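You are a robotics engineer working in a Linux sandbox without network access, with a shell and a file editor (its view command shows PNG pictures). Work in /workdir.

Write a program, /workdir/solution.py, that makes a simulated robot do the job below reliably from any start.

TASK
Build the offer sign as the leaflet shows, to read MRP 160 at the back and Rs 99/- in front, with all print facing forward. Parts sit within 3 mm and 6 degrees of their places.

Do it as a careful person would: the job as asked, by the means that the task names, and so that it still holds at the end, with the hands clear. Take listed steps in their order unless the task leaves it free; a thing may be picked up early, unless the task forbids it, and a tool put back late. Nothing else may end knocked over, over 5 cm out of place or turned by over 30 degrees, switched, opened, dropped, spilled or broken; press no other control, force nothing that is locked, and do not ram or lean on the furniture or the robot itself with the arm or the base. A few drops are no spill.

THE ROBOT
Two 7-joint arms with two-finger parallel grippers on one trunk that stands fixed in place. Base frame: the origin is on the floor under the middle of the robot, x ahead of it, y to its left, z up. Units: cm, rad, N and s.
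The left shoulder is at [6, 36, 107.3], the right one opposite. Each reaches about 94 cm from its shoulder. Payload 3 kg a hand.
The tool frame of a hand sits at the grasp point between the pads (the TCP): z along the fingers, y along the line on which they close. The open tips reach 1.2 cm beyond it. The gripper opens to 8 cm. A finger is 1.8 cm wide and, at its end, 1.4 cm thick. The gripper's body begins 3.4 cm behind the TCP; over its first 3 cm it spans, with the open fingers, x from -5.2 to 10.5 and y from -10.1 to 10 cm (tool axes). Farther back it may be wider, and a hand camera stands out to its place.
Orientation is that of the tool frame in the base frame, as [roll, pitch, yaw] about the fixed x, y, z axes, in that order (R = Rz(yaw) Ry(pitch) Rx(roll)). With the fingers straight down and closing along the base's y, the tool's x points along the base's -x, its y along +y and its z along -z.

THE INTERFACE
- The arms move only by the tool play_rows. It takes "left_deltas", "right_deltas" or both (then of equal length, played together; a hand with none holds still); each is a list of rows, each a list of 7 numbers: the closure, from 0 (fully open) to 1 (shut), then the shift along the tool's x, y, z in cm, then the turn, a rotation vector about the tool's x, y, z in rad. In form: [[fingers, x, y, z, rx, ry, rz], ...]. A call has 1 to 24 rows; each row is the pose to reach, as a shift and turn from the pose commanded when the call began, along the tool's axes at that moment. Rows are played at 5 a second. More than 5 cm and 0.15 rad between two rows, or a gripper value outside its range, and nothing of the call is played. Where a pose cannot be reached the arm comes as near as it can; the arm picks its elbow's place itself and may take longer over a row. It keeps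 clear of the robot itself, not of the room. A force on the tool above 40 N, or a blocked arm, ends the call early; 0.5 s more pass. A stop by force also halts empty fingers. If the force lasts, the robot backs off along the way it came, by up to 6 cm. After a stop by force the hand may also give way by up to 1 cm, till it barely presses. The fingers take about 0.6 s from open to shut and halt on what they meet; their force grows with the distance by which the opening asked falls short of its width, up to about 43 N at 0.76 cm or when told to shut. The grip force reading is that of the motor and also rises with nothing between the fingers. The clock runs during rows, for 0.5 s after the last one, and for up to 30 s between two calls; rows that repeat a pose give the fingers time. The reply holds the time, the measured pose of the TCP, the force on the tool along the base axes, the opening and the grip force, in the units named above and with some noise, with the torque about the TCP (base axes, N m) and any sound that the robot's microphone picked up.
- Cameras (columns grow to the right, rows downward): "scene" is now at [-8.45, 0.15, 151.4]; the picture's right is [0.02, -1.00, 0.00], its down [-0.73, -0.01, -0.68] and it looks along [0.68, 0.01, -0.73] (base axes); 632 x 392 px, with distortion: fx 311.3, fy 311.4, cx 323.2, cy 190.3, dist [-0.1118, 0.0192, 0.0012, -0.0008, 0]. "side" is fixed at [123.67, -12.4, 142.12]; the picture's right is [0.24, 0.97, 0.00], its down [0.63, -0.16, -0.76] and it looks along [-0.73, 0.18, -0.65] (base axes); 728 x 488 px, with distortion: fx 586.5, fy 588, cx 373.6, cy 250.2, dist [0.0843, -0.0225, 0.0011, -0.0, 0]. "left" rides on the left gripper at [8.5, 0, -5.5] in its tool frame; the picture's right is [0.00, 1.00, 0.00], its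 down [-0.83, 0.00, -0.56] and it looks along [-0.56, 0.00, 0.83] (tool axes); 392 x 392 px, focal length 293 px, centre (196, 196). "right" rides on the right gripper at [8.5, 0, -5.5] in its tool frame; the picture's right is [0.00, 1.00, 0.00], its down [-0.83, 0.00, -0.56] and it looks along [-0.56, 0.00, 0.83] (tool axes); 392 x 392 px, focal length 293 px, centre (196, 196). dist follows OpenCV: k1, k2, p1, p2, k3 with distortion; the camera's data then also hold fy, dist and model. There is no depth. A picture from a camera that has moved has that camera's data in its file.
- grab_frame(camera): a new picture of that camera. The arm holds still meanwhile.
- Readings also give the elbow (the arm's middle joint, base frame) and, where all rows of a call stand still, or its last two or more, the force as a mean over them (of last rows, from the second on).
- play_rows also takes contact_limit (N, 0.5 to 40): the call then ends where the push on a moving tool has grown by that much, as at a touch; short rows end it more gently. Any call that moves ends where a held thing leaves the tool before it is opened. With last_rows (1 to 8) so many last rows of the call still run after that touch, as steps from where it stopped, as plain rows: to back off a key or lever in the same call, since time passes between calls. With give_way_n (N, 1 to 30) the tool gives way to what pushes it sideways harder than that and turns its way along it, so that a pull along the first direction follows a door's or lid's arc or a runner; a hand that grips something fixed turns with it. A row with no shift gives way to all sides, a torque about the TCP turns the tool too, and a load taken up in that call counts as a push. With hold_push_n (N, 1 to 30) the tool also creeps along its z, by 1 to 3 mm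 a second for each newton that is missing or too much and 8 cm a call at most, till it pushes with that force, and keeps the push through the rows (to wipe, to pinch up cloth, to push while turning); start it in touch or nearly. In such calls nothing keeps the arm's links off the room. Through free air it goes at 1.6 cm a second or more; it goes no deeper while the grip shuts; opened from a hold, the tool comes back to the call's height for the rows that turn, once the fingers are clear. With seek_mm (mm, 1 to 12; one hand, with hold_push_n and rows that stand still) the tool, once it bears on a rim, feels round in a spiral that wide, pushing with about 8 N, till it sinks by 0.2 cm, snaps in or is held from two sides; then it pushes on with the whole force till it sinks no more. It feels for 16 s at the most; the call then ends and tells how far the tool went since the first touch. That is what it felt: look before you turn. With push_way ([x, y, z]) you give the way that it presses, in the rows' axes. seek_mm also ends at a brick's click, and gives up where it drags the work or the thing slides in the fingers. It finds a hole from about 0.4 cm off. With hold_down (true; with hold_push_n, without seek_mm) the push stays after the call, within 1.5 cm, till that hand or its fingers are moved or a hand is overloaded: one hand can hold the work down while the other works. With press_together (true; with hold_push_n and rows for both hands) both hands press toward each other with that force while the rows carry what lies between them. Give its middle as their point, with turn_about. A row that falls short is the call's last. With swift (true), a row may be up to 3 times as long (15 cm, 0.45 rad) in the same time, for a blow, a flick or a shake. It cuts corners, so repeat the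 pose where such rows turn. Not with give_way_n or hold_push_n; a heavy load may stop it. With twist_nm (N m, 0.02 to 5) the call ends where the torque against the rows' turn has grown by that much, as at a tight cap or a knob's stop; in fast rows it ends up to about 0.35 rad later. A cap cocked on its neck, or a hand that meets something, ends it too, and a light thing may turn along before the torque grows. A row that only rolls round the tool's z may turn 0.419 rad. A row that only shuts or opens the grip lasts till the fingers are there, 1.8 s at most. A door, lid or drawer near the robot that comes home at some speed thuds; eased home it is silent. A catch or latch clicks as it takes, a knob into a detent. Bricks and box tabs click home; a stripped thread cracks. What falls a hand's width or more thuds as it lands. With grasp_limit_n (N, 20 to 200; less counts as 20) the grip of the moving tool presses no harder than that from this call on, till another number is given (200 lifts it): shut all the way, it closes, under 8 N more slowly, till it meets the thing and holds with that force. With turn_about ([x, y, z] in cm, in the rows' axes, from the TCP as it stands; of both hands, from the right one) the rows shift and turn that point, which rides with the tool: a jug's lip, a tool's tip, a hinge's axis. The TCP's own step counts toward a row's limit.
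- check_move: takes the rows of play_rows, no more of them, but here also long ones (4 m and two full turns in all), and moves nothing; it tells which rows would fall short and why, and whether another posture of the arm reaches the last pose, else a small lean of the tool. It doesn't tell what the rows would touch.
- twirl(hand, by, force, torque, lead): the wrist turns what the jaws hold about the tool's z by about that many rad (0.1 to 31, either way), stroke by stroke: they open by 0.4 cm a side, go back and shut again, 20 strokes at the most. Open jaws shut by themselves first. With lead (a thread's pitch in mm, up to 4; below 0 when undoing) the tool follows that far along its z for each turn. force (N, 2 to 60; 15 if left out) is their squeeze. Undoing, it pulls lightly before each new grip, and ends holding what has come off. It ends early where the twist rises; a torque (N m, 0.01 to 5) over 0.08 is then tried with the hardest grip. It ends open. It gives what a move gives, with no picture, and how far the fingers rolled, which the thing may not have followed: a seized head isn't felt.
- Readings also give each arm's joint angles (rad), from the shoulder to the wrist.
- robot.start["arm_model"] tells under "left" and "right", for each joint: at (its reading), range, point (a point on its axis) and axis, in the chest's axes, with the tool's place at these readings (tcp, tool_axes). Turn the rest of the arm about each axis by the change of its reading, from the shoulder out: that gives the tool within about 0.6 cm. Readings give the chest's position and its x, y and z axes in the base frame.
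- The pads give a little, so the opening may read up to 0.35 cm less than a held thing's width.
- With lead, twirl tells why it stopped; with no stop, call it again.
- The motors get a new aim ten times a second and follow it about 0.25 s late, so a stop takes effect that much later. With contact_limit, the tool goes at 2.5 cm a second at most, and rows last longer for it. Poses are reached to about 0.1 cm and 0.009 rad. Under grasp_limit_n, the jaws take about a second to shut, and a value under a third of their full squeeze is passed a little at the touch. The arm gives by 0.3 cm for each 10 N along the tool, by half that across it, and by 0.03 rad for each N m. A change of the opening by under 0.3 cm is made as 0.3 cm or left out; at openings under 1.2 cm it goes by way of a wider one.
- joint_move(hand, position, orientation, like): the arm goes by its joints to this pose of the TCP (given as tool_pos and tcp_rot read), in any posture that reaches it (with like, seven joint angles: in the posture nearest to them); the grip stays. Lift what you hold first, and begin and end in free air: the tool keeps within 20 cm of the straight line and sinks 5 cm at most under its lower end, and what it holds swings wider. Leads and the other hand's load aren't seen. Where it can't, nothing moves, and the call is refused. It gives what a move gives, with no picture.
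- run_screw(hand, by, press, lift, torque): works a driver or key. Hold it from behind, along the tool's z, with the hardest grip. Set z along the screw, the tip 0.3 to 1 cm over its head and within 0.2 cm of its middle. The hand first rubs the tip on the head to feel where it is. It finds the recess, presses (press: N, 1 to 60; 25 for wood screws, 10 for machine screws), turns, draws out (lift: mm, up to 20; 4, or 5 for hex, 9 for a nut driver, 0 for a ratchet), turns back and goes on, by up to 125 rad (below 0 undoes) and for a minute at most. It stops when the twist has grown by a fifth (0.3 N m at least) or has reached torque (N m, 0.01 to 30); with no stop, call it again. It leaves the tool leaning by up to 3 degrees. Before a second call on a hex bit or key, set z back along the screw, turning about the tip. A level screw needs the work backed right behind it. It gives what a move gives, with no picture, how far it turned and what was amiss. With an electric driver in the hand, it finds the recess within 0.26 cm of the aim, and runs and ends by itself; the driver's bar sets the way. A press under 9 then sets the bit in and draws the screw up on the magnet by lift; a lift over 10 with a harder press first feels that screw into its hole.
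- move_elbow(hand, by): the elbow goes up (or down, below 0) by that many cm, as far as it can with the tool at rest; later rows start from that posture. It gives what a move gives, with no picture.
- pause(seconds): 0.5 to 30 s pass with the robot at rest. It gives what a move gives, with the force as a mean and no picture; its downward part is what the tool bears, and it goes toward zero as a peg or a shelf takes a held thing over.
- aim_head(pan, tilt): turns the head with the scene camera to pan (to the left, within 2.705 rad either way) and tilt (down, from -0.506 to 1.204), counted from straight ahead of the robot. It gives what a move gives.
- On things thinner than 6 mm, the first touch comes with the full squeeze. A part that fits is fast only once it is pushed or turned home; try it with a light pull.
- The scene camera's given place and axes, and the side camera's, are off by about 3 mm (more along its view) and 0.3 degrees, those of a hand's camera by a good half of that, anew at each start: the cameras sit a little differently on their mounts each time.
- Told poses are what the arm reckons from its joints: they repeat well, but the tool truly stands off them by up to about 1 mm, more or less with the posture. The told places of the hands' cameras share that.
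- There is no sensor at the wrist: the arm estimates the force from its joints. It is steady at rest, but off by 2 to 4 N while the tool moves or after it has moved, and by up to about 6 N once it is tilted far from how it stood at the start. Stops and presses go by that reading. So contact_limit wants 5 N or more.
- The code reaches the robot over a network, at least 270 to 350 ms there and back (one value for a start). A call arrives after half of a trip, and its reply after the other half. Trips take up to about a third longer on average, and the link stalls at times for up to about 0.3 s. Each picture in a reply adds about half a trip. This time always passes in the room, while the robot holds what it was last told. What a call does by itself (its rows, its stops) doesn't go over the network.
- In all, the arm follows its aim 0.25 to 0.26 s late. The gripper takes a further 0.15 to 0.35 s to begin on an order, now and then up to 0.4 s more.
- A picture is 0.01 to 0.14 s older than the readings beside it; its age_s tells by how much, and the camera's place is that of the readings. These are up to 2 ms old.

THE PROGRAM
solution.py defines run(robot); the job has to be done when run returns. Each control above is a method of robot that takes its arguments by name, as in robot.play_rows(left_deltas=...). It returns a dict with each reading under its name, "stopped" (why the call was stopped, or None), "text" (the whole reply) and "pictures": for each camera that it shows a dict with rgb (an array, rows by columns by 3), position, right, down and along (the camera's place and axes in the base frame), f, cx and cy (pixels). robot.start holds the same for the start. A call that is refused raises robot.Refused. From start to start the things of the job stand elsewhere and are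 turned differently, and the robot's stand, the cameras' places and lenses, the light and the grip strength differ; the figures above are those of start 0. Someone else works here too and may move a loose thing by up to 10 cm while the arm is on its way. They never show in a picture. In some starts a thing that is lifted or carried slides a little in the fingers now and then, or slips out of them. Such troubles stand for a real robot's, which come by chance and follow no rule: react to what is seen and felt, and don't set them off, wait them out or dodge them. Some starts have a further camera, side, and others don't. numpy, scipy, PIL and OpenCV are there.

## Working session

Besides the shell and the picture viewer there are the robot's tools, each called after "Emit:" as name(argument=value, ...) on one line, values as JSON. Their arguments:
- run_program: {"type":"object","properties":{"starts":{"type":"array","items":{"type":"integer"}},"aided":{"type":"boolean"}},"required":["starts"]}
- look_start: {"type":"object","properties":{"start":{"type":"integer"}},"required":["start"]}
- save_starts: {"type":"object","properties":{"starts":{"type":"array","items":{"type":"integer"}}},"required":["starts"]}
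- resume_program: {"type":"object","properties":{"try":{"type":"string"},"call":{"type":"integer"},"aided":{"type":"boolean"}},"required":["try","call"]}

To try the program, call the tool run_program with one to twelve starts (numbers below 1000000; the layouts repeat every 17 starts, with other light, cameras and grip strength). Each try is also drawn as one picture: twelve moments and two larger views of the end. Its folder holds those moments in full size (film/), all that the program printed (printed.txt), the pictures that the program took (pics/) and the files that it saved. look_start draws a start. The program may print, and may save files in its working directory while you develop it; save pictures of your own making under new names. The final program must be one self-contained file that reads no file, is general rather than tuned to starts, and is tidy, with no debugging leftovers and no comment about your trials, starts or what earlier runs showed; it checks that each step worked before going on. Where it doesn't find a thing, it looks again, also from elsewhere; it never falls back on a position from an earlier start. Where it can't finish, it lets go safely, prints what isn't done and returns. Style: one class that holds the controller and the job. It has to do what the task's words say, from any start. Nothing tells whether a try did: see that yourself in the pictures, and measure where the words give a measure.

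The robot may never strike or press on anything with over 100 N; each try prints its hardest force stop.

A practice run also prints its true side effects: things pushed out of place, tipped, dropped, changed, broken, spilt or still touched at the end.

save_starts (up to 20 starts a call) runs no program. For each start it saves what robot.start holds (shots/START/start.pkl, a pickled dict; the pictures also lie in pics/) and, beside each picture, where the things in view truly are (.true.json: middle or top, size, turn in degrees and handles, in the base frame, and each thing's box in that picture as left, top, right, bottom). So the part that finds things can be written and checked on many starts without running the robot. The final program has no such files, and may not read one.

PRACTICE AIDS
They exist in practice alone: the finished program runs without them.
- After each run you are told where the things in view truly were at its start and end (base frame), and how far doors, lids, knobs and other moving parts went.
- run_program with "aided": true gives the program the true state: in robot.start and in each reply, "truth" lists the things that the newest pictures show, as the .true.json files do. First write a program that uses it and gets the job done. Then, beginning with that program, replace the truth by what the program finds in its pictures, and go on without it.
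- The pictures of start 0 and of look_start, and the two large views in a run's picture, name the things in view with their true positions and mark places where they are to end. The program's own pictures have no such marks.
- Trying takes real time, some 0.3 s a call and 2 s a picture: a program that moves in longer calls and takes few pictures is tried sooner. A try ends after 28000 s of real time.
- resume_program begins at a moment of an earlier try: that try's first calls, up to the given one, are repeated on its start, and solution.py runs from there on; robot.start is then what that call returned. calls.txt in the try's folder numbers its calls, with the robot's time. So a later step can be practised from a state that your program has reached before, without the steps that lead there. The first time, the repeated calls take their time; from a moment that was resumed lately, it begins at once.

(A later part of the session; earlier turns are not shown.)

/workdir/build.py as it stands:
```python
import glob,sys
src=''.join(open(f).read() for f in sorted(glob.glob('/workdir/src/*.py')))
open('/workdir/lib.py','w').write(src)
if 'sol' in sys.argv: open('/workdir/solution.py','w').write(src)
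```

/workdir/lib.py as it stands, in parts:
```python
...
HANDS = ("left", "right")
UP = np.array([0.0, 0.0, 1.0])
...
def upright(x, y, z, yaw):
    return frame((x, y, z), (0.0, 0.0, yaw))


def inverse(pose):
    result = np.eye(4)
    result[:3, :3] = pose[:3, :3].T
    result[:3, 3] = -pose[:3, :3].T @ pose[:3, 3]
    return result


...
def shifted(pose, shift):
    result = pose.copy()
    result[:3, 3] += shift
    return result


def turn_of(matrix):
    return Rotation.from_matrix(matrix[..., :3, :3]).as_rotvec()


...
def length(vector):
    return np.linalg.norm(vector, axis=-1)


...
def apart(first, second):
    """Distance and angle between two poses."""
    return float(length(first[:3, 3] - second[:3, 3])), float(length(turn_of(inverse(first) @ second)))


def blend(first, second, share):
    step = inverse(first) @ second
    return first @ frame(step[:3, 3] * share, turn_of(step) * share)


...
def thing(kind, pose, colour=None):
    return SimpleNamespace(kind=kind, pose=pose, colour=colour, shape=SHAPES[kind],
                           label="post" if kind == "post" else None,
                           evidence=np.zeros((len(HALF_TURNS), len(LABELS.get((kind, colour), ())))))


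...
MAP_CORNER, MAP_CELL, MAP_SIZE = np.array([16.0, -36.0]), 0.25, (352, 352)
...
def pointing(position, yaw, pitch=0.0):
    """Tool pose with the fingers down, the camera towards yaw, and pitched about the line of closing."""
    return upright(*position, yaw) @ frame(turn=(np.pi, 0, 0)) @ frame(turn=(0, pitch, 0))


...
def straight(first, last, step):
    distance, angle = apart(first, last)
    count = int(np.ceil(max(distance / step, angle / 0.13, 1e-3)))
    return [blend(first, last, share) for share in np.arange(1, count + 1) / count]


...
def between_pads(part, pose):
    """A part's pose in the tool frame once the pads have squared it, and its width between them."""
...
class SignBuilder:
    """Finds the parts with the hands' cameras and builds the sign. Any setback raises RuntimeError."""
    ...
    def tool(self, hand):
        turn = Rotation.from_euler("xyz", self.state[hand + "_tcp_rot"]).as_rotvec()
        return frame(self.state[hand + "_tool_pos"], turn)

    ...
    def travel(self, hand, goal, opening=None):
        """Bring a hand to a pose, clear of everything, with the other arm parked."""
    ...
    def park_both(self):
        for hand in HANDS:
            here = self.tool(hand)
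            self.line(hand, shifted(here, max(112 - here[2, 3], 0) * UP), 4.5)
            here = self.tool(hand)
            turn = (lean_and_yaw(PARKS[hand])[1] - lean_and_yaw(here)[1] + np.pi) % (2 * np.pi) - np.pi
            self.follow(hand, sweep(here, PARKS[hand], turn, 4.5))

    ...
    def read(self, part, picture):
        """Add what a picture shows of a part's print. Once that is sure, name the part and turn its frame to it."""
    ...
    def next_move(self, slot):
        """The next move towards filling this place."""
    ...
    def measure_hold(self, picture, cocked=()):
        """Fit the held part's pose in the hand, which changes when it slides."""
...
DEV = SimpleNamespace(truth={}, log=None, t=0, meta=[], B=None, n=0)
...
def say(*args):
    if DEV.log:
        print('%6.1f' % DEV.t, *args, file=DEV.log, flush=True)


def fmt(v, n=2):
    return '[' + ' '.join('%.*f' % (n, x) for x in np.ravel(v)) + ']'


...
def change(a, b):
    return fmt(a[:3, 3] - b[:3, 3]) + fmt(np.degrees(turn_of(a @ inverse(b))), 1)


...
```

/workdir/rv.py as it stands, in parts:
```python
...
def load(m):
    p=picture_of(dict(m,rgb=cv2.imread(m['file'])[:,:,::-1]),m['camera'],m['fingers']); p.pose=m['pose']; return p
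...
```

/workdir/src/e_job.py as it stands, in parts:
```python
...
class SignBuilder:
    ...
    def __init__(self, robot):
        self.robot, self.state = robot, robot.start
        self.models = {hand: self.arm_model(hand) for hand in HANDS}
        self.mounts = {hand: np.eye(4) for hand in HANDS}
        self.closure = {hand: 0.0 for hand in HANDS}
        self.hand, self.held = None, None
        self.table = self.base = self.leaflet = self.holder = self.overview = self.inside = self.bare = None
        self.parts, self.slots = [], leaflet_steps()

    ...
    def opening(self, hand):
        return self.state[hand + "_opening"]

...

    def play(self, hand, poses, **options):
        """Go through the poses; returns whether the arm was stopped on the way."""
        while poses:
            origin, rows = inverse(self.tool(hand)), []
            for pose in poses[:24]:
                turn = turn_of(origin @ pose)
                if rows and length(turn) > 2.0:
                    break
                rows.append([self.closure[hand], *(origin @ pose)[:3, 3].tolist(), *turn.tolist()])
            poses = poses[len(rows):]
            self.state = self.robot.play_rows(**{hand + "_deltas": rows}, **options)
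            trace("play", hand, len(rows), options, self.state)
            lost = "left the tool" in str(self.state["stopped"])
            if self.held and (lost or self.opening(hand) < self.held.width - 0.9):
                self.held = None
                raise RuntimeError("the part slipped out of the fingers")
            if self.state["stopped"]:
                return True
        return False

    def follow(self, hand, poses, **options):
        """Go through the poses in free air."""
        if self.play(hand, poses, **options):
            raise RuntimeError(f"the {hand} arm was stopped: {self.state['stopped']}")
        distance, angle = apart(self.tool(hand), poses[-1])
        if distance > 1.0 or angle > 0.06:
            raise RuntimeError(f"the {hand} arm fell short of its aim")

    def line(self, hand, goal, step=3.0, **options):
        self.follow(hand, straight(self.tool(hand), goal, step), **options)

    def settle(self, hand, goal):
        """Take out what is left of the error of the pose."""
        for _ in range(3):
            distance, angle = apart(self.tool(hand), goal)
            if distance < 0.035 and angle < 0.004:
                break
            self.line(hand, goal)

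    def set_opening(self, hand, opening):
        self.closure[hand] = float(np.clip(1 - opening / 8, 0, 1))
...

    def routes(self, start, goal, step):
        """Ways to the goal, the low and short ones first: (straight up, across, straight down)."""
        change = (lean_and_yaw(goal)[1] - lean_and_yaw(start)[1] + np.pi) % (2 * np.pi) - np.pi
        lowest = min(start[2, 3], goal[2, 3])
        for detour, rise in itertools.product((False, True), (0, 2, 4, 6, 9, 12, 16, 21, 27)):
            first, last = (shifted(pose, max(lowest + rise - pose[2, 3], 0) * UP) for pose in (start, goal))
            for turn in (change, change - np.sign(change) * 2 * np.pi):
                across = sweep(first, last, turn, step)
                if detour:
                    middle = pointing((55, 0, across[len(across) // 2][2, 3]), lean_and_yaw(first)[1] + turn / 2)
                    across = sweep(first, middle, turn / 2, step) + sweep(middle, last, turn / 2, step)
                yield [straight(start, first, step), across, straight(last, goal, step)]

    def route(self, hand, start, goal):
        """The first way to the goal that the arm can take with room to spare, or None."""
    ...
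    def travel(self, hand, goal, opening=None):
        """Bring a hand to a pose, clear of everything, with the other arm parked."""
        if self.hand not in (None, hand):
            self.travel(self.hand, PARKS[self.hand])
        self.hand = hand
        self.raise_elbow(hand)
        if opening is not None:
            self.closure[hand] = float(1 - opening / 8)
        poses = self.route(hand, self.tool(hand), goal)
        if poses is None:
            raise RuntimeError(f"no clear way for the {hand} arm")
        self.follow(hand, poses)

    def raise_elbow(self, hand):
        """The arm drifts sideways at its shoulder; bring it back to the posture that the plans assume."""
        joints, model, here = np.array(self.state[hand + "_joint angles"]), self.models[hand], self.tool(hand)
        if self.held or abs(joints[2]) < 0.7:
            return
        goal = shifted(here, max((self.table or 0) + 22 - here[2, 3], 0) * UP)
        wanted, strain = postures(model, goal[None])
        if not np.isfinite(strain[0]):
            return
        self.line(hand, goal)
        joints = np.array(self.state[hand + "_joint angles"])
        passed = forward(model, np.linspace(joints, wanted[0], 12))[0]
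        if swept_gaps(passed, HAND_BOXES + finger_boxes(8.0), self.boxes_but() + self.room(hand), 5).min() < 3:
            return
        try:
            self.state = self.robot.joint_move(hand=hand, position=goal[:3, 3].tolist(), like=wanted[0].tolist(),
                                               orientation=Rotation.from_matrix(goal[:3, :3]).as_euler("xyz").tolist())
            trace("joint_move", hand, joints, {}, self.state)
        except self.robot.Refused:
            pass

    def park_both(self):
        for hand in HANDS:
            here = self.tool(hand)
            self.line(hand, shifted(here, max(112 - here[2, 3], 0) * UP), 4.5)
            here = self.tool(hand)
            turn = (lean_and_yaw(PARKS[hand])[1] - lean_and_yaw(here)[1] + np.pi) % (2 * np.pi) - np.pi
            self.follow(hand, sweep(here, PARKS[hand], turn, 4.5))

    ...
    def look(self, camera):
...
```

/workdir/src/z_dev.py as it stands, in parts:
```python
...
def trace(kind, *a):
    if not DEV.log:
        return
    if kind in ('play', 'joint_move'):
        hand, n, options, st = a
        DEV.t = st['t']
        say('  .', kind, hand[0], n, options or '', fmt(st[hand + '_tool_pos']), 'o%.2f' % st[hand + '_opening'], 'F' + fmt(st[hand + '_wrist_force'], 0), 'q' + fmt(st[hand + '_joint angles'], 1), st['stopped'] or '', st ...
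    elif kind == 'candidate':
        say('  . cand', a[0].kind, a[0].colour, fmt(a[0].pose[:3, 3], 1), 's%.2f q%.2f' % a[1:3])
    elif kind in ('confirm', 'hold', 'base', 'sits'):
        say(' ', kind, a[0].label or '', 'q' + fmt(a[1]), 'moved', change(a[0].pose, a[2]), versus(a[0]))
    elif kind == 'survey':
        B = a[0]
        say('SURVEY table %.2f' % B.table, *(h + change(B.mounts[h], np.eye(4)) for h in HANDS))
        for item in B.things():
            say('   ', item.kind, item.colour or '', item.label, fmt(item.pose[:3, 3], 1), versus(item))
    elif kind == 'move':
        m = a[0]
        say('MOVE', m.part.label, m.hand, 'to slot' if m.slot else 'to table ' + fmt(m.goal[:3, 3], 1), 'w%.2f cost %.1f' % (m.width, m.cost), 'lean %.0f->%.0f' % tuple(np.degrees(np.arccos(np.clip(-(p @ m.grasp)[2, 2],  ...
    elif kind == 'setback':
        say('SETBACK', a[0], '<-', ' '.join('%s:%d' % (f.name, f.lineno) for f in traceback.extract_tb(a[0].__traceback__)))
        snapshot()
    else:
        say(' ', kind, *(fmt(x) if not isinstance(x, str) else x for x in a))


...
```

View /workdir/v/a.png

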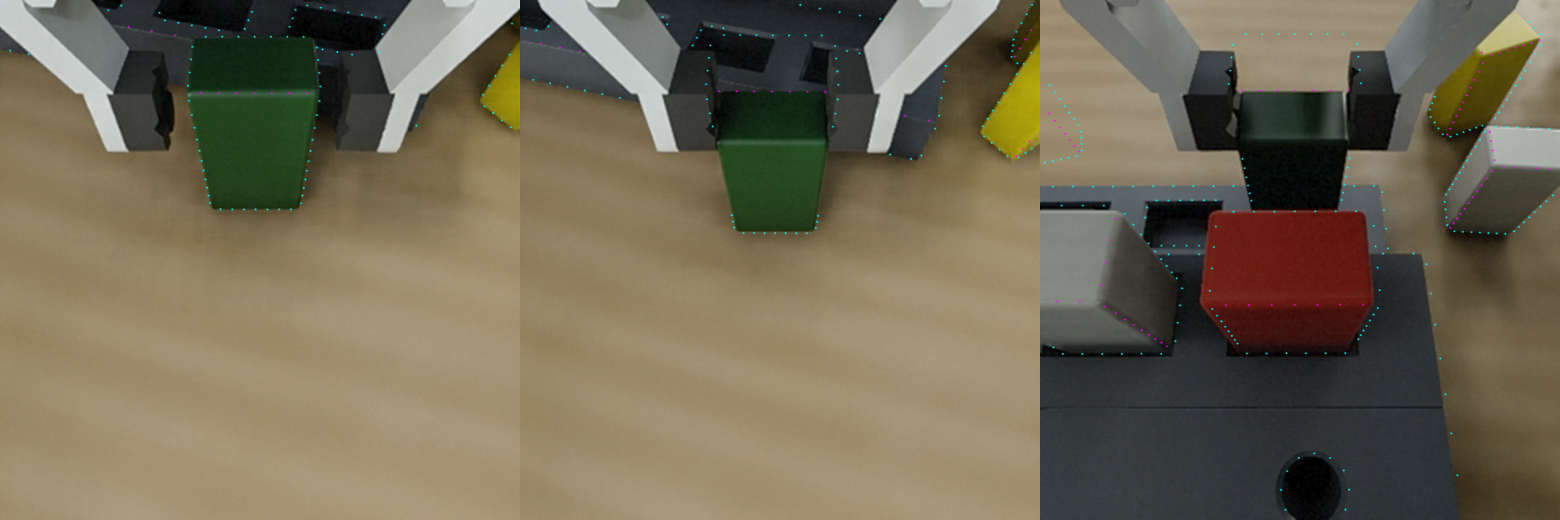

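```bash
cd /workdir && grep -A1 'play . 3  ' runs/010_start9/log.txt | cut -c1-100 | grep -v '^--' | head -30; grep -B1 -A1 'inserted' runs/010_start9/log.txt | cut -c1-110 | head -16;  grep -B7 -m1 'inserted' runs/010_start9/log.txt | cut -c1-300
```

```text
 111.3   . play l 3  [71.39 -2.09 77.73] o2.80 F[-1 1 -0] q[0.5 1.1 0.1 1.2 -0.1 0.9 -0.2]  
 112.5   . play l 2  [71.37 -2.08 79.28] o2.80 F[-1 0 -2] q[0.5 1.0 0.1 1.2 -0.1 0.9 -0.2]  
 148.4   . play l 3  [46.14 2.57 82.12] o4.20 F[-1 1 -2] q[0.4 0.4 0.2 2.3 -0.2 0.5 -0.7]  
 150.5   . play l 6  [46.18 2.57 88.20] o4.20 F[-1 0 -0] q[0.4 0.2 0.3 2.3 -0.1 0.6 -0.8]  
 162.0   . play l 3  [31.73 -7.31 77.76] o1.80 F[-2 0 0] q[0.9 0.5 0.1 2.4 -0.1 0.3 1.2]  
 163.2   . play l 2  [31.70 -7.31 79.26] o1.80 F[0 1 0] q[0.9 0.4 0.1 2.4 -0.1 0.4 1.1]  
 183.3   . play l 3  [50.63 2.58 82.36] o3.20 F[-2 0 0] q[0.4 0.5 0.2 2.2 -0.2 0.5 -2.4]  
 185.3   . play l 6  [50.61 2.56 88.23] o3.20 F[-1 1 -0] q[0.3 0.3 0.3 2.2 -0.2 0.7 -2.4]  
 200.6   . play l 3  [74.31 26.08 77.72] o1.81 F[-1 2 1] q[0.3 1.1 -0.2 1.1 0.3 1.3 0.1]  
 201.8   . play l 2  [74.32 26.05 79.20] o1.80 F[-2 1 -0] q[0.3 1.0 -0.3 1.1 0.3 1.3 0.1]  
 218.8   . play l 3  [54.94 2.61 82.23] o3.10 F[0 1 -0] q[0.7 0.6 -0.2 1.8 0.3 1.1 0.3]  
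 220.9   . play l 6  [54.91 2.66 88.18] o3.10 F[-1 1 -2] q[0.7 0.5 -0.2 1.8 0.3 1.1 0.4]  
 231.8   . play l 3  [37.81 -13.76 78.16] o1.75 F[-1 -1 -0] q[1.2 0.6 -0.2 2.0 0.2 0.5 1.4]  
 233.0   . play l 2  [37.79 -13.79 79.58] o1.75 F[-1 1 -1] q[1.2 0.6 -0.2 2.0 0.2 0.5 1.4]  
 250.2   . play l 3  [59.38 2.62 82.62] o3.15 F[-1 -0 0] q[0.4 0.6 0.1 1.9 -0.1 0.6 -2.5]  
 252.2   . play l 6  [59.37 2.58 88.63] o3.15 F[-1 -0 -1] q[0.5 0.5 0.1 1.9 -0.1 0.7 -2.5]  
 271.0   . play r 3  [58.14 -7.39 77.76] o2.80 F[2 0 1] q[0.4 0.6 0.1 2.0 -0.4 0.6 -1.0]  
 272.2   . play r 2  [58.09 -7.36 79.28] o2.81 F[1 1 -0] q[0.4 0.6 0.1 2.0 -0.4 0.6 -1.0]  
 324.1   . play r 3  [46.15 -1.74 80.03] o4.12 F[1 1 2] q[1.0 0.4 -0.2 2.3 0.5 0.4 1.9]  
 326.2   . play r 6  [46.10 -1.78 86.00] o4.12 F[1 1 -2] q[1.1 0.3 -0.3 2.3 0.4 0.5 2.0]  
 125.7   . play l 7 {'contact_limit': 10} [46.24 2.52 83.28] o2.80 F[-2 0 -1] q[0.4 0.4 0.3 2.3 -0.2 0.5 -0.7]
 125.7   inserted [0.95] [-0.10]
 127.0   . play l 2  [46.19 2.49 84.52] o2.80 F[0 2 -1] q[0.4 0.3 0.3 2.3 -0.2 0.5 -0.7]  
--
 136.1   . play l 6 {'contact_limit': 10} [46.25 2.57 83.23] o2.80 F[-1 -0 -1] q[0.4 0.4 0.3 2.3 -0.2 0.5 -0.7
 136.1   inserted [0.93] [-0.10]
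 137.3   . play l 2  [46.27 2.65 84.54] o2.80 F[-2 1 0] q[0.4 0.3 0.3 2.3 -0.2 0.5 -0.8]  
--
 146.6   . play l 6 {'contact_limit': 10} [46.26 2.59 82.31] o2.80 F[-0 1 2] q[0.4 0.4 0.2 2.3 -0.2 0.5 -0.7] 
 146.6   inserted [0.03] [-0.10]
 148.4   . play l 3  [46.14 2.57 82.12] o4.20 F[-1 1 -2] q[0.4 0.4 0.2 2.3 -0.2 0.5 -0.7]  
--
 181.0   . play l 6 {'contact_limit': 10} [50.63 2.58 82.36] o1.80 F[-4 2 4] q[0.4 0.5 0.2 2.2 -0.2 0.5 -2.4] 
 181.0   inserted [0.08] [-0.10]
 183.3   . play l 3  [50.63 2.58 82.36] o3.20 F[-2 0 0] q[0.4 0.5 0.2 2.2 -0.2 0.5 -2.4]  
--
 120.1   . picture 20
 120.1   hold MRP q[0.98 0.92] moved [0.02 0.02 -0.03][0.2 -0.0 -0.0] err [-0.03 -0.03 -0.01] yaw 0.0 tilt 0.4/0
 120.1   base  q[0.89] moved [-0.02 -0.06 -0.00][0.0 -0.0 0.1] err [-0.03 0.01 0.03] yaw 0.2 tilt 0.1/0
 121.7   . play l 1  [46.23 2.58 83.99] o2.80 F[-2 1 -1] q[0.4 0.3 0.3 2.3 -0.2 0.5 -0.7]  
 122.7   . play l 1  [46.12 2.58 84.07] o2.80 F[-1 0 -0] q[0.4 0.3 0.3 2.3 -0.2 0.5 -0.7]  
 123.7   . play l 1  [46.24 2.46 84.05] o2.80 F[-0 -0 -1] q[0.4 0.3 0.3 2.3 -0.2 0.5 -0.8]  
 125.7   . play l 7 {'contact_limit': 10} [46.24 2.52 83.28] o2.80 F[-2 0 -1] q[0.4 0.4 0.3 2.3 -0.2 0.5 -0.7] stopped in row 6 (left hand): the force on the tool changed by as much as was asked; the commanded pose now lies on the row's line, as far along as the tool got 
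 125.7   inserted [0.95] [-0.10]
```

```bash
cd /workdir && cat > mkexp.py <<'E'
import sys
open('/workdir/solution.py','w').write(open('/workdir/lib.py').read()+'\n\n'+open(sys.argv[1]).read())
E
cat > e1.py <<'E'
def run(robot):
    DEV.log = open('log.txt', 'w')
    B = SignBuilder(robot); B.park_both(); B.table=74.0
    for hand in HANDS:
        B.travel(hand, pointing((52, 2, 90), -np.pi/2 if hand=='left' else np.pi/2+0.3), 3.0)
        C = B.tool(hand); G=C.copy()
        def step(d, n=1, hold=0, **o):
            nonlocal C
            N = shifted(C, d); rows=[[B.closure[hand], *(inverse(C)@shifted(C,np.array(d)*min(1,(k+1)/n)))[:3,3].tolist(),0,0,0] for k in range(n+hold)]
            B.state = robot.play_rows(**{hand+'_deltas':rows}, **o); C=N
            say('X',hand[0],fmt(d),n,hold,o or '', change(B.tool(hand),C))
        for _ in range(3): step((0,0,0))
        for d in (.05,.05,.05,-.05,-.05,-.05): step((d,0,0))
        step((0,0,0),1,5)
        for d in (.1,-.1,.1,-.1): step((0,d,0),1,3)
        for d in (-1,-1,1,1): step((0,0,d),3)
        for d in (-1,-1,1,1): step((0,0,d),10,2,contact_limit=10)
        for d in (-.2,-.2,-.2,-.2,-.2): step((0,0,d),1)
        B.state=robot.pause(seconds=2); say('X pause',change(B.tool(hand),C))
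E
python mkexp.py e1.py
```

```text
(no output)
```

Emit:
run_program(starts=[9], aided=true)

```text
start 9: the program crashed; ended at 8 s after 4 calls; force stops 0; side effects: none; picture: runs/011_start9/film.png
truly, at the start (base frame, cm): sign base middle [52.8, 2.1, 76.9], turned 0.0 degrees; red word block middle [71.4, -2.1, 76.3], turned 44.0 degrees; white one block middle [31.7, -7.3, 76.3], turned -179.0 degrees; white six block middle [74.4, 26.0, 76.3], turned 6.0 degrees; white zero block middle [37.8, -13.8, 76.3], turned -148.0 degrees; green word block middle [58.2, -7.4, 76.3], turned -165.0 degrees; yellow nine block middle [66.5, -1.3, 76.3], turned 50.0 degrees; yellow nine block middle [29.2, -15.4, 76.3], turned -86.0 degrees; yellow stroke block middle [38.1, -9.2, 76.3], turned 22.0 degrees; sign post middle [60.4, 13.0, 79.3], turned -95.0 degrees; sign post middle [65.2, 12.6, 79.3], turned -95.0 degrees; sign header middle [41.4, 12.0, 77.1], turned 6.0 degrees; sign leaflet middle [49.2, 32.8, 87.3], turned 2.0 degrees; yellow five block middle [67.5, 3.5, 76.3], turned -2.0 degrees; white eight block middle [38.2, -3.5, 76.3], turned -4.0 degrees; post holder middle [62.8, 12.8, 75.5], turned 85.0 degrees
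truly, at the end (base frame, cm): sign base middle [52.8, 2.1, 76.9], turned 0.0 degrees; red word block middle [71.4, -2.1, 76.3], turned 44.0 degrees; white one block middle [31.7, -7.3, 76.3], turned -179.0 degrees; white six block middle [74.4, 26.0, 76.3], turned 6.0 degrees; white zero block middle [37.8, -13.8, 76.3], turned -148.0 degrees; green word block middle [58.2, -7.4, 76.3], turned -165.0 degrees; yellow nine block middle [66.5, -1.3, 76.3], turned 50.0 degrees; yellow nine block middle [29.2, -15.4, 76.3], turned -86.0 degrees; yellow stroke block middle [38.1, -9.2, 76.3], turned 22.0 degrees; sign post middle [60.4, 13.0, 79.3], turned -95.0 degrees; sign post middle [65.2, 12.6, 79.3], turned -95.0 degrees; sign header middle [41.4, 12.0, 77.1], turned 6.0 degrees; sign leaflet middle [49.2, 32.8, 87.3], turned 2.0 degrees
Traceback (most recent call last):
  File "solution.py", line 1561, in run
    B.travel(hand, pointing((52, 2, 90), -np.pi/2 if hand=='left' else np.pi/2+0.3), 3.0)
    ~~~~~~~~^^^^^^^^^^^^^^^^^^^^^^^^^^^^^^^^^^^^^^^^^^^^^^^^^^^^^^^^^^^^^^^^^^^^^^^^^^^^^
  File "solution.py", line 942, in travel
    raise RuntimeError(f"no clear way for the {hand} arm")
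RuntimeError: no clear way for the left arm
```

```bash
cd /workdir && grep X runs/011_start9/log.txt | cut -c8-140
```

```text
(no output)
```

```bash
cd /workdir && sed -i "s|-np.pi/2 if hand=='left' else np.pi/2+0.3|np.pi|" e1.py && python mkexp.py e1.py
```

```text
(no output)
```

Emit:
run_program(starts=[9], aided=true)

```text
start 9: the program ran to its end; ended at 108 s after 63 calls; force stops 0; side effects: none; picture: runs/012_start9/film.png
truly, at the start (base frame, cm): sign base middle [52.8, 2.1, 76.9], turned 0.0 degrees; red word block middle [71.4, -2.1, 76.3], turned 44.0 degrees; white one block middle [31.7, -7.3, 76.3], turned -179.0 degrees; white six block middle [74.4, 26.0, 76.3], turned 6.0 degrees; white zero block middle [37.8, -13.8, 76.3], turned -148.0 degrees; green word block middle [58.2, -7.4, 76.3], turned -165.0 degrees; yellow nine block middle [66.5, -1.3, 76.3], turned 50.0 degrees; yellow nine block middle [29.2, -15.4, 76.3], turned -86.0 degrees; yellow stroke block middle [38.1, -9.2, 76.3], turned 22.0 degrees; sign post middle [60.4, 13.0, 79.3], turned -95.0 degrees; sign post middle [65.2, 12.6, 79.3], turned -95.0 degrees; sign header middle [41.4, 12.0, 77.1], turned 6.0 degrees; sign leaflet middle [49.2, 32.8, 87.3], turned 2.0 degrees; yellow five block middle [67.5, 3.5, 76.3], turned -2.0 degrees; white eight block middle [38.2, -3.5, 76.3], turned -4.0 degrees; post holder middle [62.8, 12.8, 75.5], turned 85.0 degrees
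truly, at the end (base frame, cm): sign base middle [52.8, 2.1, 76.9], turned 0.0 degrees; red word block middle [71.4, -2.1, 76.3], turned 44.0 degrees; white one block middle [31.7, -7.3, 76.3], turned -179.0 degrees; white six block middle [74.4, 26.0, 76.3], turned 6.0 degrees; white zero block middle [37.8, -13.8, 76.3], turned -148.0 degrees; green word block middle [58.2, -7.4, 76.3], turned -165.0 degrees; yellow nine block middle [66.5, -1.3, 76.3], turned 50.0 degrees; yellow nine block middle [29.2, -15.4, 76.3], turned -86.0 degrees; yellow stroke block middle [38.1, -9.2, 76.3], turned 22.0 degrees; sign post middle [60.4, 13.0, 79.3], turned -95.0 degrees; sign post middle [65.2, 12.6, 79.3], turned -95.0 degrees; sign header middle [41.4, 12.0, 77.1], turned 6.0 degrees; white eight block middle [38.2, -3.5, 76.3], turned -4.0 degrees; yellow five block middle [67.5, 3.5, 76.3], turned -2.0 degrees; post holder middle [62.8, 12.8, 75.5], turned 85.0 degrees; sign leaflet middle [49.2, 32.8, 87.3], turned 2.0 degrees
```

```bash
cd /workdir && grep X runs/012_start9/log.txt | cut -c8-140
```

```text
X l [0.00 0.00 0.00] 1 0  [0.02 0.01 0.02][0.0 0.0 0.0]
X l [0.00 0.00 0.00] 1 0  [0.02 0.01 0.02][0.0 0.0 0.0]
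X l [0.00 0.00 0.00] 1 0  [0.02 0.01 0.02][0.0 0.0 0.0]
X l [0.05 0.00 0.00] 1 0  [-0.03 0.01 0.02][0.0 0.0 0.0]
X l [0.05 0.00 0.00] 1 0  [-0.08 0.01 0.02][0.0 0.0 0.0]
X l [0.05 0.00 0.00] 1 0  [-0.01 -0.01 0.01][0.0 0.0 0.0]
X l [-0.05 0.00 0.00] 1 0  [0.04 -0.01 0.02][0.0 0.0 0.0]
X l [-0.05 0.00 0.00] 1 0  [-0.04 -0.01 0.02][0.0 0.0 0.0]
X l [-0.05 0.00 0.00] 1 0  [0.01 0.00 0.02][0.0 0.0 0.0]
X l [0.00 0.00 0.00] 1 5  [0.01 0.00 0.02][0.0 0.0 0.0]
X l [0.00 0.10 0.00] 1 3  [0.00 -0.02 0.01][0.0 0.0 0.0]
X l [0.00 -0.10 0.00] 1 3  [0.03 -0.01 0.03][0.0 0.0 0.0]
X l [0.00 0.10 0.00] 1 3  [0.01 -0.01 0.02][0.0 0.0 0.0]
X l [0.00 -0.10 0.00] 1 3  [0.01 -0.02 0.01][0.0 0.0 0.0]
X l [0.00 0.00 -1.00] 3 0  [0.00 -0.05 0.07][0.0 0.0 0.0]
X l [0.00 0.00 -1.00] 3 0  [0.00 0.00 0.06][0.0 0.0 0.0]
X l [0.00 0.00 1.00] 3 0  [0.02 -0.04 0.01][0.0 -0.1 -0.1]
X l [0.00 0.00 1.00] 3 0  [-0.02 -0.04 0.07][0.0 0.0 0.0]
X l [0.00 0.00 -1.00] 10 2 {'contact_limit': 10} [-0.01 -0.04 0.02][0.0 0.0 0.0]
X l [0.00 0.00 -1.00] 10 2 {'contact_limit': 10} [0.00 0.01 0.09][0.0 0.0 0.0]
X l [0.00 0.00 1.00] 10 2 {'contact_limit': 10} [-0.04 -0.05 -0.01][0.0 0.0 0.0]
X l [0.00 0.00 1.00] 10 2 {'contact_limit': 10} [-0.03 -0.02 0.01][0.0 0.0 0.0]
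X l [0.00 0.00 -0.20] 1 0  [-0.01 -0.04 0.06][0.0 0.0 0.0]
X l [0.00 0.00 -0.20] 1 0  [-0.02 -0.04 0.05][0.0 0.0 0.0]
X l [0.00 0.00 -0.20] 1 0  [-0.01 -0.06 0.04][0.0 0.0 0.0]
X l [0.00 0.00 -0.20] 1 0  [-0.02 -0.05 0.06][0.0 0.0 0.0]
X l [0.00 0.00 -0.20] 1 0  [-0.02 -0.04 0.05][0.0 0.0 0.0]
X pause [-0.02 -0.04 0.05][0.0 0.0 0.0]
X r [0.00 0.00 0.00] 1 0  [-0.01 -0.01 0.00][0.0 0.0 0.0]
X r [0.00 0.00 0.00] 1 0  [-0.01 0.00 0.00][0.0 0.0 0.0]
X r [0.00 0.00 0.00] 1 0  [-0.01 -0.01 0.00][0.0 0.0 0.0]
X r [0.05 0.00 0.00] 1 0  [0.02 0.02 0.00][0.0 0.0 0.0]
X r [0.05 0.00 0.00] 1 0  [-0.03 0.03 0.00][0.0 0.0 0.0]
X r [0.05 0.00 0.00] 1 0  [0.03 0.02 0.01][0.0 0.0 0.0]
X r [-0.05 0.00 0.00] 1 0  [-0.02 0.02 -0.01][0.0 0.0 0.0]
X r [-0.05 0.00 0.00] 1 0  [0.03 0.01 -0.01][0.0 0.0 0.0]
X r [-0.05 0.00 0.00] 1 0  [-0.03 -0.01 0.00][0.0 0.0 0.0]
X r [0.00 0.00 0.00] 1 5  [-0.03 -0.01 0.00][0.0 0.0 0.0]
X r [0.00 0.10 0.00] 1 3  [-0.03 -0.00 -0.02][0.0 0.0 0.0]
X r [0.00 -0.10 0.00] 1 3  [-0.01 -0.01 -0.01][0.0 0.0 0.0]
X r [0.00 0.10 0.00] 1 3  [-0.01 -0.00 -0.02][0.0 0.0 0.0]
X r [0.00 -0.10 0.00] 1 3  [-0.02 0.01 0.00][0.0 0.0 0.0]
X r [0.00 0.00 -1.00] 3 0  [0.05 -0.01 -0.02][0.0 0.0 0.0]
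X r [0.00 0.00 -1.00] 3 0  [0.03 -0.03 -0.03][0.0 0.0 0.0]
X r [0.00 0.00 1.00] 3 0  [0.02 0.05 0.02][-0.0 -0.1 -0.0]
X r [0.00 0.00 1.00] 3 0  [0.01 0.06 -0.04][0.0 0.0 0.0]
X r [0.00 0.00 -1.00] 10 2 {'contact_limit': 10} [0.03 -0.04 -0.01][0.0 0.0 0.0]
X r [0.00 0.00 -1.00] 10 2 {'contact_limit': 10} [0.03 0.06 -0.01][0.0 0.0 0.0]
X r [0.00 0.00 1.00] 10 2 {'contact_limit': 10} [0.01 0.05 -0.04][0.0 0.0 0.0]
X r [0.00 0.00 1.00] 10 2 {'contact_limit': 10} [-0.03 0.05 0.01][0.0 0.0 0.0]
X r [0.00 0.00 -0.20] 1 0  [-0.04 0.01 -0.01][0.0 0.0 0.0]
X r [0.00 0.00 -0.20] 1 0  [0.00 0.03 -0.01][0.0 0.0 0.0]
X r [0.00 0.00 -0.20] 1 0  [0.00 0.02 0.00][0.0 0.0 0.0]
X r [0.00 0.00 -0.20] 1 0  [-0.01 0.03 -0.03][0.0 0.0 0.0]
X r [0.00 0.00 -0.20] 1 0  [-0.02 0.04 -0.01][0.0 0.0 0.0]
X pause [-0.02 0.04 0.01][0.0 0.0 0.0]
```

```bash
cd /workdir && python - <<'E'
s=open('src/e_job.py').read()
a=s.index('    def play(self'); b=s.index('    def routes(')
s=s[:a]+'''    def play(self, hand, poses, **options):
        """Go through the poses; returns whether the arm was stopped on the way."""
        while poses:
            origin, rows = inverse(self.aims[hand]), []
            for pose in poses[:24]:
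                turn = turn_of(origin @ pose)
                if rows and length(turn) > 2.0:
                    break
                rows.append([self.closure[hand], *(origin @ pose)[:3, 3].tolist(), *turn.tolist()])
            aim, poses = poses[len(rows) - 1], poses[len(rows):]
            self.state = self.robot.play_rows(**{hand + "_deltas": rows}, **options)
            trace("play", hand, len(rows), options, self.state)
            here, stopped = self.tool(hand), self.state["stopped"]
            distance, angle = apart(aim, here)
            self.aims[hand] = here if stopped or distance > 0.25 or angle > 0.02 else blend(aim, here, 0.25)
            if self.held and ("left the tool" in str(stopped) or self.opening(hand) < self.held.width - 0.9):
                self.held = None
                raise RuntimeError("the part slipped out of the fingers")
            if stopped:
                return True
        return False

    def follow(self, hand, poses, **options):
        """Go through the poses in free air."""
        if self.play(hand, poses, **options):
            raise RuntimeError(f"the {hand} arm was stopped: {self.state['stopped']}")
        distance, angle = apart(self.tool(hand), poses[-1])
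        if distance > 1.0 or angle > 0.06:
            raise RuntimeError(f"the {hand} arm fell short of its aim")

    def line(self, hand, goal, step=3.0, **options):
        self.follow(hand, straight(self.aims[hand], goal, step), **options)

    def rise(self, hand, height, step=1.0):
        if height > 0:
            self.line(hand, shifted(self.aims[hand], height * UP), step)

    def touch(self, hand, goal, step, force):
        """Go towards the goal till the hand meets something; returns how far above the goal it ended."""
        self.play(hand, straight(self.aims[hand], goal, step), contact_limit=force)
        return self.tool(hand)[2, 3] - goal[2, 3]

    def set_opening(self, hand, opening):
        self.closure[hand] = float(np.clip(1 - opening / 8, 0, 1))
        self.play(hand, [self.aims[hand]] * 3)

'''+s[b:]
s=s.replace('''        self.hand, self.held = None, None
''','''        self.aims = {hand: self.tool(hand) for hand in HANDS}
        self.hand, self.held = None, None
''')
s=s.replace('''poses = self.route(hand, self.tool(hand), goal)''','''poses = self.route(hand, self.aims[hand], goal)''')
s=s.replace('''            trace("joint_move", hand, joints, {}, self.state)
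''','''            self.aims[hand] = self.tool(hand)
            trace("joint_move", hand, 0, {}, self.state)
''')
s=s.replace('''            here = self.tool(hand)
            self.line(hand, shifted(here, max(112 - here[2, 3], 0) * UP), 4.5)
            here = self.tool(hand)
''','''            self.rise(hand, 112 - self.tool(hand)[2, 3], 4.5)
            here = self.aims[hand]
''')
open('src/e_job.py','w').write(s)
s=open('src/z_dev.py').read()
s=s.replace("""'o%.2f' % st[hand + '_opening'],""","""'o%.2f g%.0f' % (st[hand + '_opening'], st[hand + '_grasp_force']),""").replace("st['stopped'] or ''","(st['stopped'] or '')[:70]")
open('src/z_dev.py','w').write(s)
E
python build.py
cat > exph.py <<'E'
LAB={'one':'1','six':'6','zero':'0','eight':'8','nine':'9','five':'5','stroke':'/-','red':'MRP','green':'Rs','header':'BLEACH','sign post':'post'}
def from_truth(robot, i):
    DEV.log = open('log.txt', 'w'); B = SignBuilder(robot); B.park_both(); B.table=74.0
    B.inside=B.bare=np.full(MAP_SIZE[::-1],10.0); B.inside[:100]=0; B.inside[:,:90]=0
    B.state=robot.aim_head(pan=0.12,tilt=0.85); B.overview=B.look('scene')
    tpose=lambda t:upright(*t['centre'],np.radians(t['yaw']))
    for t in pickle.load(open('/workdir/worlds.pkl','rb'))[i]:
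        n=t['name']
        if n=='sign base': B.base=thing('base',tpose(t))
        elif 'leaflet' in n: B.leaflet=thing('leaflet',tpose(t))
        elif 'holder' in n: B.holder=thing('holder',tpose(t))
        elif [k for k in LAB if k in n]:
            kind='block' if 'block' in n else n.split()[1]; p=thing(kind,tpose(t),{'post':'grey','header':'green'}.get(kind,n.split()[0])); p.label=[v for k,v in LAB.items() if k in n][0]; B.parts.append(p)
    return B
E
cat exph.py > e2.py; cat >> e2.py <<'E'
def run(robot):
    B=from_truth(robot,9); slot=B.slots[1]; m=B.next_move(slot); h=m.hand; p=m.part
    B.travel(h, shifted(p.pose@m.grasp,6*UP),3.2); B.line(h,p.pose@m.grasp,1.0)
    B.closure[h]=1.0
    for k in range(5): B.play(h,[B.aims[h]]); say('X grip',B.opening(h),B.state[h+'_grasp_force'])
    print(B.state['text'])
    B.held=SimpleNamespace(part=p,pose=between_pads(p,inverse(B.tool(h))@p.pose)[0],width=1.8); B.rise(h,1.5)
    home=m.goal@inverse(B.held.pose); B.travel(h,shifted(home,2*UP))
    def trial(d,**o):
        g=shifted(home,(*d,0)); B.line(h,shifted(g,1.7*UP))
        if 'seek_mm' in o: B.line(h,shifted(g,1.3*UP)); B.play(h,[B.aims[h]]*3,**o)
        else: B.play(h,straight(B.aims[h],shifted(g,-.1*UP),.3),**o)
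        say('X',d,o,'->',fmt(B.tool(h)[:3,3]-home[:3,3]),fmt(B.state[h+'_wrist_force'],0),B.state['stopped'] if 'seek_mm' in o else bool(B.state['stopped']))
        B.line(h,shifted(B.aims[h],(home[2,3]+1.7-B.aims[h][2,3])*UP),.5)
    for d in ((0,-.15),(0,-.1),(0,-.05),(0,0),(0,.05),(0,.1),(0,.15),(-.15,0),(-.1,0),(-.05,0),(.05,0),(.1,0),(.15,0)): trial(d,contact_limit=12)
    for d in ((0,-.15),(0,.15),(.15,0),(-.15,0)): trial(d,contact_limit=25)
    for d in ((0,-.15),(0,.15),(.15,0),(-.15,0)): trial(d,contact_limit=20,give_way_n=2)
    for d in ((0,-.15),(0,.25),(.15,.15),(-.25,0)): trial(d,hold_push_n=10,seek_mm=3)
    print(B.state['text']); B.look(h); B.measure_hold(B.look(h))
E
python mkexp.py e2.py
```

```text
(no output)
```

Emit:
run_program(starts=[9], aided=true)

```text
start 9: the program crashed; ended at 26 s after 15 calls; force stops 0; side effects: none; picture: runs/013_start9/film.png
truly, at the start (base frame, cm): sign base middle [52.8, 2.1, 76.9], turned 0.0 degrees; red word block middle [71.4, -2.1, 76.3], turned 44.0 degrees; white one block middle [31.7, -7.3, 76.3], turned -179.0 degrees; white six block middle [74.4, 26.0, 76.3], turned 6.0 degrees; white zero block middle [37.8, -13.8, 76.3], turned -148.0 degrees; green word block middle [58.2, -7.4, 76.3], turned -165.0 degrees; yellow nine block middle [66.5, -1.3, 76.3], turned 50.0 degrees; yellow nine block middle [29.2, -15.4, 76.3], turned -86.0 degrees; yellow stroke block middle [38.1, -9.2, 76.3], turned 22.0 degrees; sign post middle [60.4, 13.0, 79.3], turned -95.0 degrees; sign post middle [65.2, 12.6, 79.3], turned -95.0 degrees; sign header middle [41.4, 12.0, 77.1], turned 6.0 degrees; sign leaflet middle [49.2, 32.8, 87.3], turned 2.0 degrees; yellow five block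 middle [67.5, 3.5, 76.3], turned -2.0 degrees; white eight block middle [38.2, -3.5, 76.3], turned -4.0 degrees; post holder middle [62.8, 12.8, 75.5], turned 85.0 degrees
truly, at the end (base frame, cm): sign base middle [52.8, 2.1, 76.9], turned 0.0 degrees; red word block middle [71.4, -2.1, 76.3], turned 44.0 degrees; white one block middle [16.6, -6.9, 6.4], turned 85.0 degrees; white six block middle [74.4, 26.0, 76.3], turned 6.0 degrees; white zero block middle [37.8, -13.8, 76.3], turned -148.0 degrees; green word block middle [58.2, -7.4, 76.3], turned -165.0 degrees; yellow nine block middle [66.5, -1.3, 76.3], turned 50.0 degrees; yellow nine block middle [29.2, -15.4, 76.3], turned -86.0 degrees; yellow stroke block middle [38.1, -9.2, 76.3], turned 22.0 degrees; sign post middle [60.4, 13.0, 79.3], turned -95.0 degrees; sign post middle [65.2, 12.6, 79.3], turned -95.0 degrees; sign header middle [41.4, 12.0, 77.1], turned 6.0 degrees; white eight block middle [38.2, -3.5, 76.3], turned -4.0 degrees; post holder middle [62.8, 12.8, 75.5], turned 85.0 degrees; yellow five block middle [67.5, 3.5, 76.3], turned -2.0 degrees; sign leaflet middle [49.2, 32.8, 87.3], turned 2.0 degrees
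t: 22.6
left_tool_pos: [31.63, -7.24, 77.68]
left_tcp_rot: [3.141, 0.0, -3.124]
left_wrist_force: [0.2, 0.2, -1.0]
left_mean force: [0.15, 0.18, -1.03]
left_wrist_torque: [-0.08, -0.12, 0.08]
left_opening: 1.8
left_grasp_force: 22.6
left_joint angles: [0.63, 0.49, 0.342, 2.34, -0.452, 0.37, 1.379]
left_elbow: [21.91, 20.9, 131.49]
right_tool_pos: [34.09, -39.92, 112.02]
right_tcp_rot: [-3.142, 0.0, -3.141]
right_wrist_force: [0.6, -0.2, 1.1]
right_mean force: [0.5, -0.23, 0.99]
right_wrist_torque: [0.15, 0.14, 0.11]
right_opening: 8.0
right_grasp_force: 0.1
right_joint angles: [0.091, -0.918, -0.18, 2.698, -0.147, 1.356, 0.012]
right_elbow: [-13.99, -39.28, 132.91]
left joints allow a turn about the tool's z of: [5.411, -1.745]
chest position: [-0.0, 0.0, 107.32]
chest axes: [[1.0, 0.0, 0.0], [0.0, 1.0, 0.0], [0.0, 0.0, 1.0]]
head pan, tilt: [0.12, 0.852]
Traceback (most recent call last):
  File "solution.py", line 1582, in run
    home=m.goal@inverse(B.held.pose); B.travel(h,shifted(home,2*UP))
                                      ~~~~~~~~^^^^^^^^^^^^^^^^^^^^^^
  File "solution.py", line 947, in travel
    self.follow(hand, poses)
    ~~~~~~~~~~~^^^^^^^^^^^^^
  File "solution.py", line 881, in follow
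    if self.play(hand, poses, **options):
       ~~~~~~~~~^^^^^^^^^^^^^^^^^^^^^^^^
  File "solution.py", line 874, in play
    raise RuntimeError("the part slipped out of the fingers")
RuntimeError: the part slipped out of the fingers
```

```bash
cd /workdir && grep -E 'X|hold' runs/013_start9/log.txt | grep -v ' \. ' | cut -c1-330
```

```text
  18.4 X grip 1.8 23.4
  19.5 X grip 1.8 23.1
  20.6 X grip 1.8 22.8
  21.6 X grip 1.8 23.5
  22.6 X grip 1.8 22.6
```

```bash
cd /workdir && tail -5 runs/013_start9/log.txt | cut -c1-250; ls runs/013_start9/film; tail -4 runs/013_start9/calls.txt
```

```text
  21.6 X grip 1.8 23.5
  22.6   . play l 1  [31.63 -7.24 77.68] o1.80 g23 F[0 0 -1] q[0.6 0.5 0.3 2.3 -0.5 0.4 1.4]  
  22.6 X grip 1.8 22.6
  23.8   . play l 2  [31.64 -7.28 79.17] o1.80 g23 F[-1 0 -2] q[0.6 0.5 0.4 2.4 -0.4 0.4 1.4]  
  25.4   . play l 17  [32.70 -6.73 85.26] o0.00 g18 F[-1 -0 -0] q[0.5 0.3 0.5 2.4 -0.3 0.5 1.1] stopped in row 4 (left hand): the held thing left the tool; the comman 
00_0s.png
01_0s.png
02_8s.png
03_8s.png
04_10s.png
05_10s.png
06_15s.png
07_15s.png
08_21s.png
09_21s.png
10_26s.png
11_26s.png
12 21.6 s play_rows
13 22.6 s play_rows
14 23.8 s play_rows
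15 25.4 s play_rows
```

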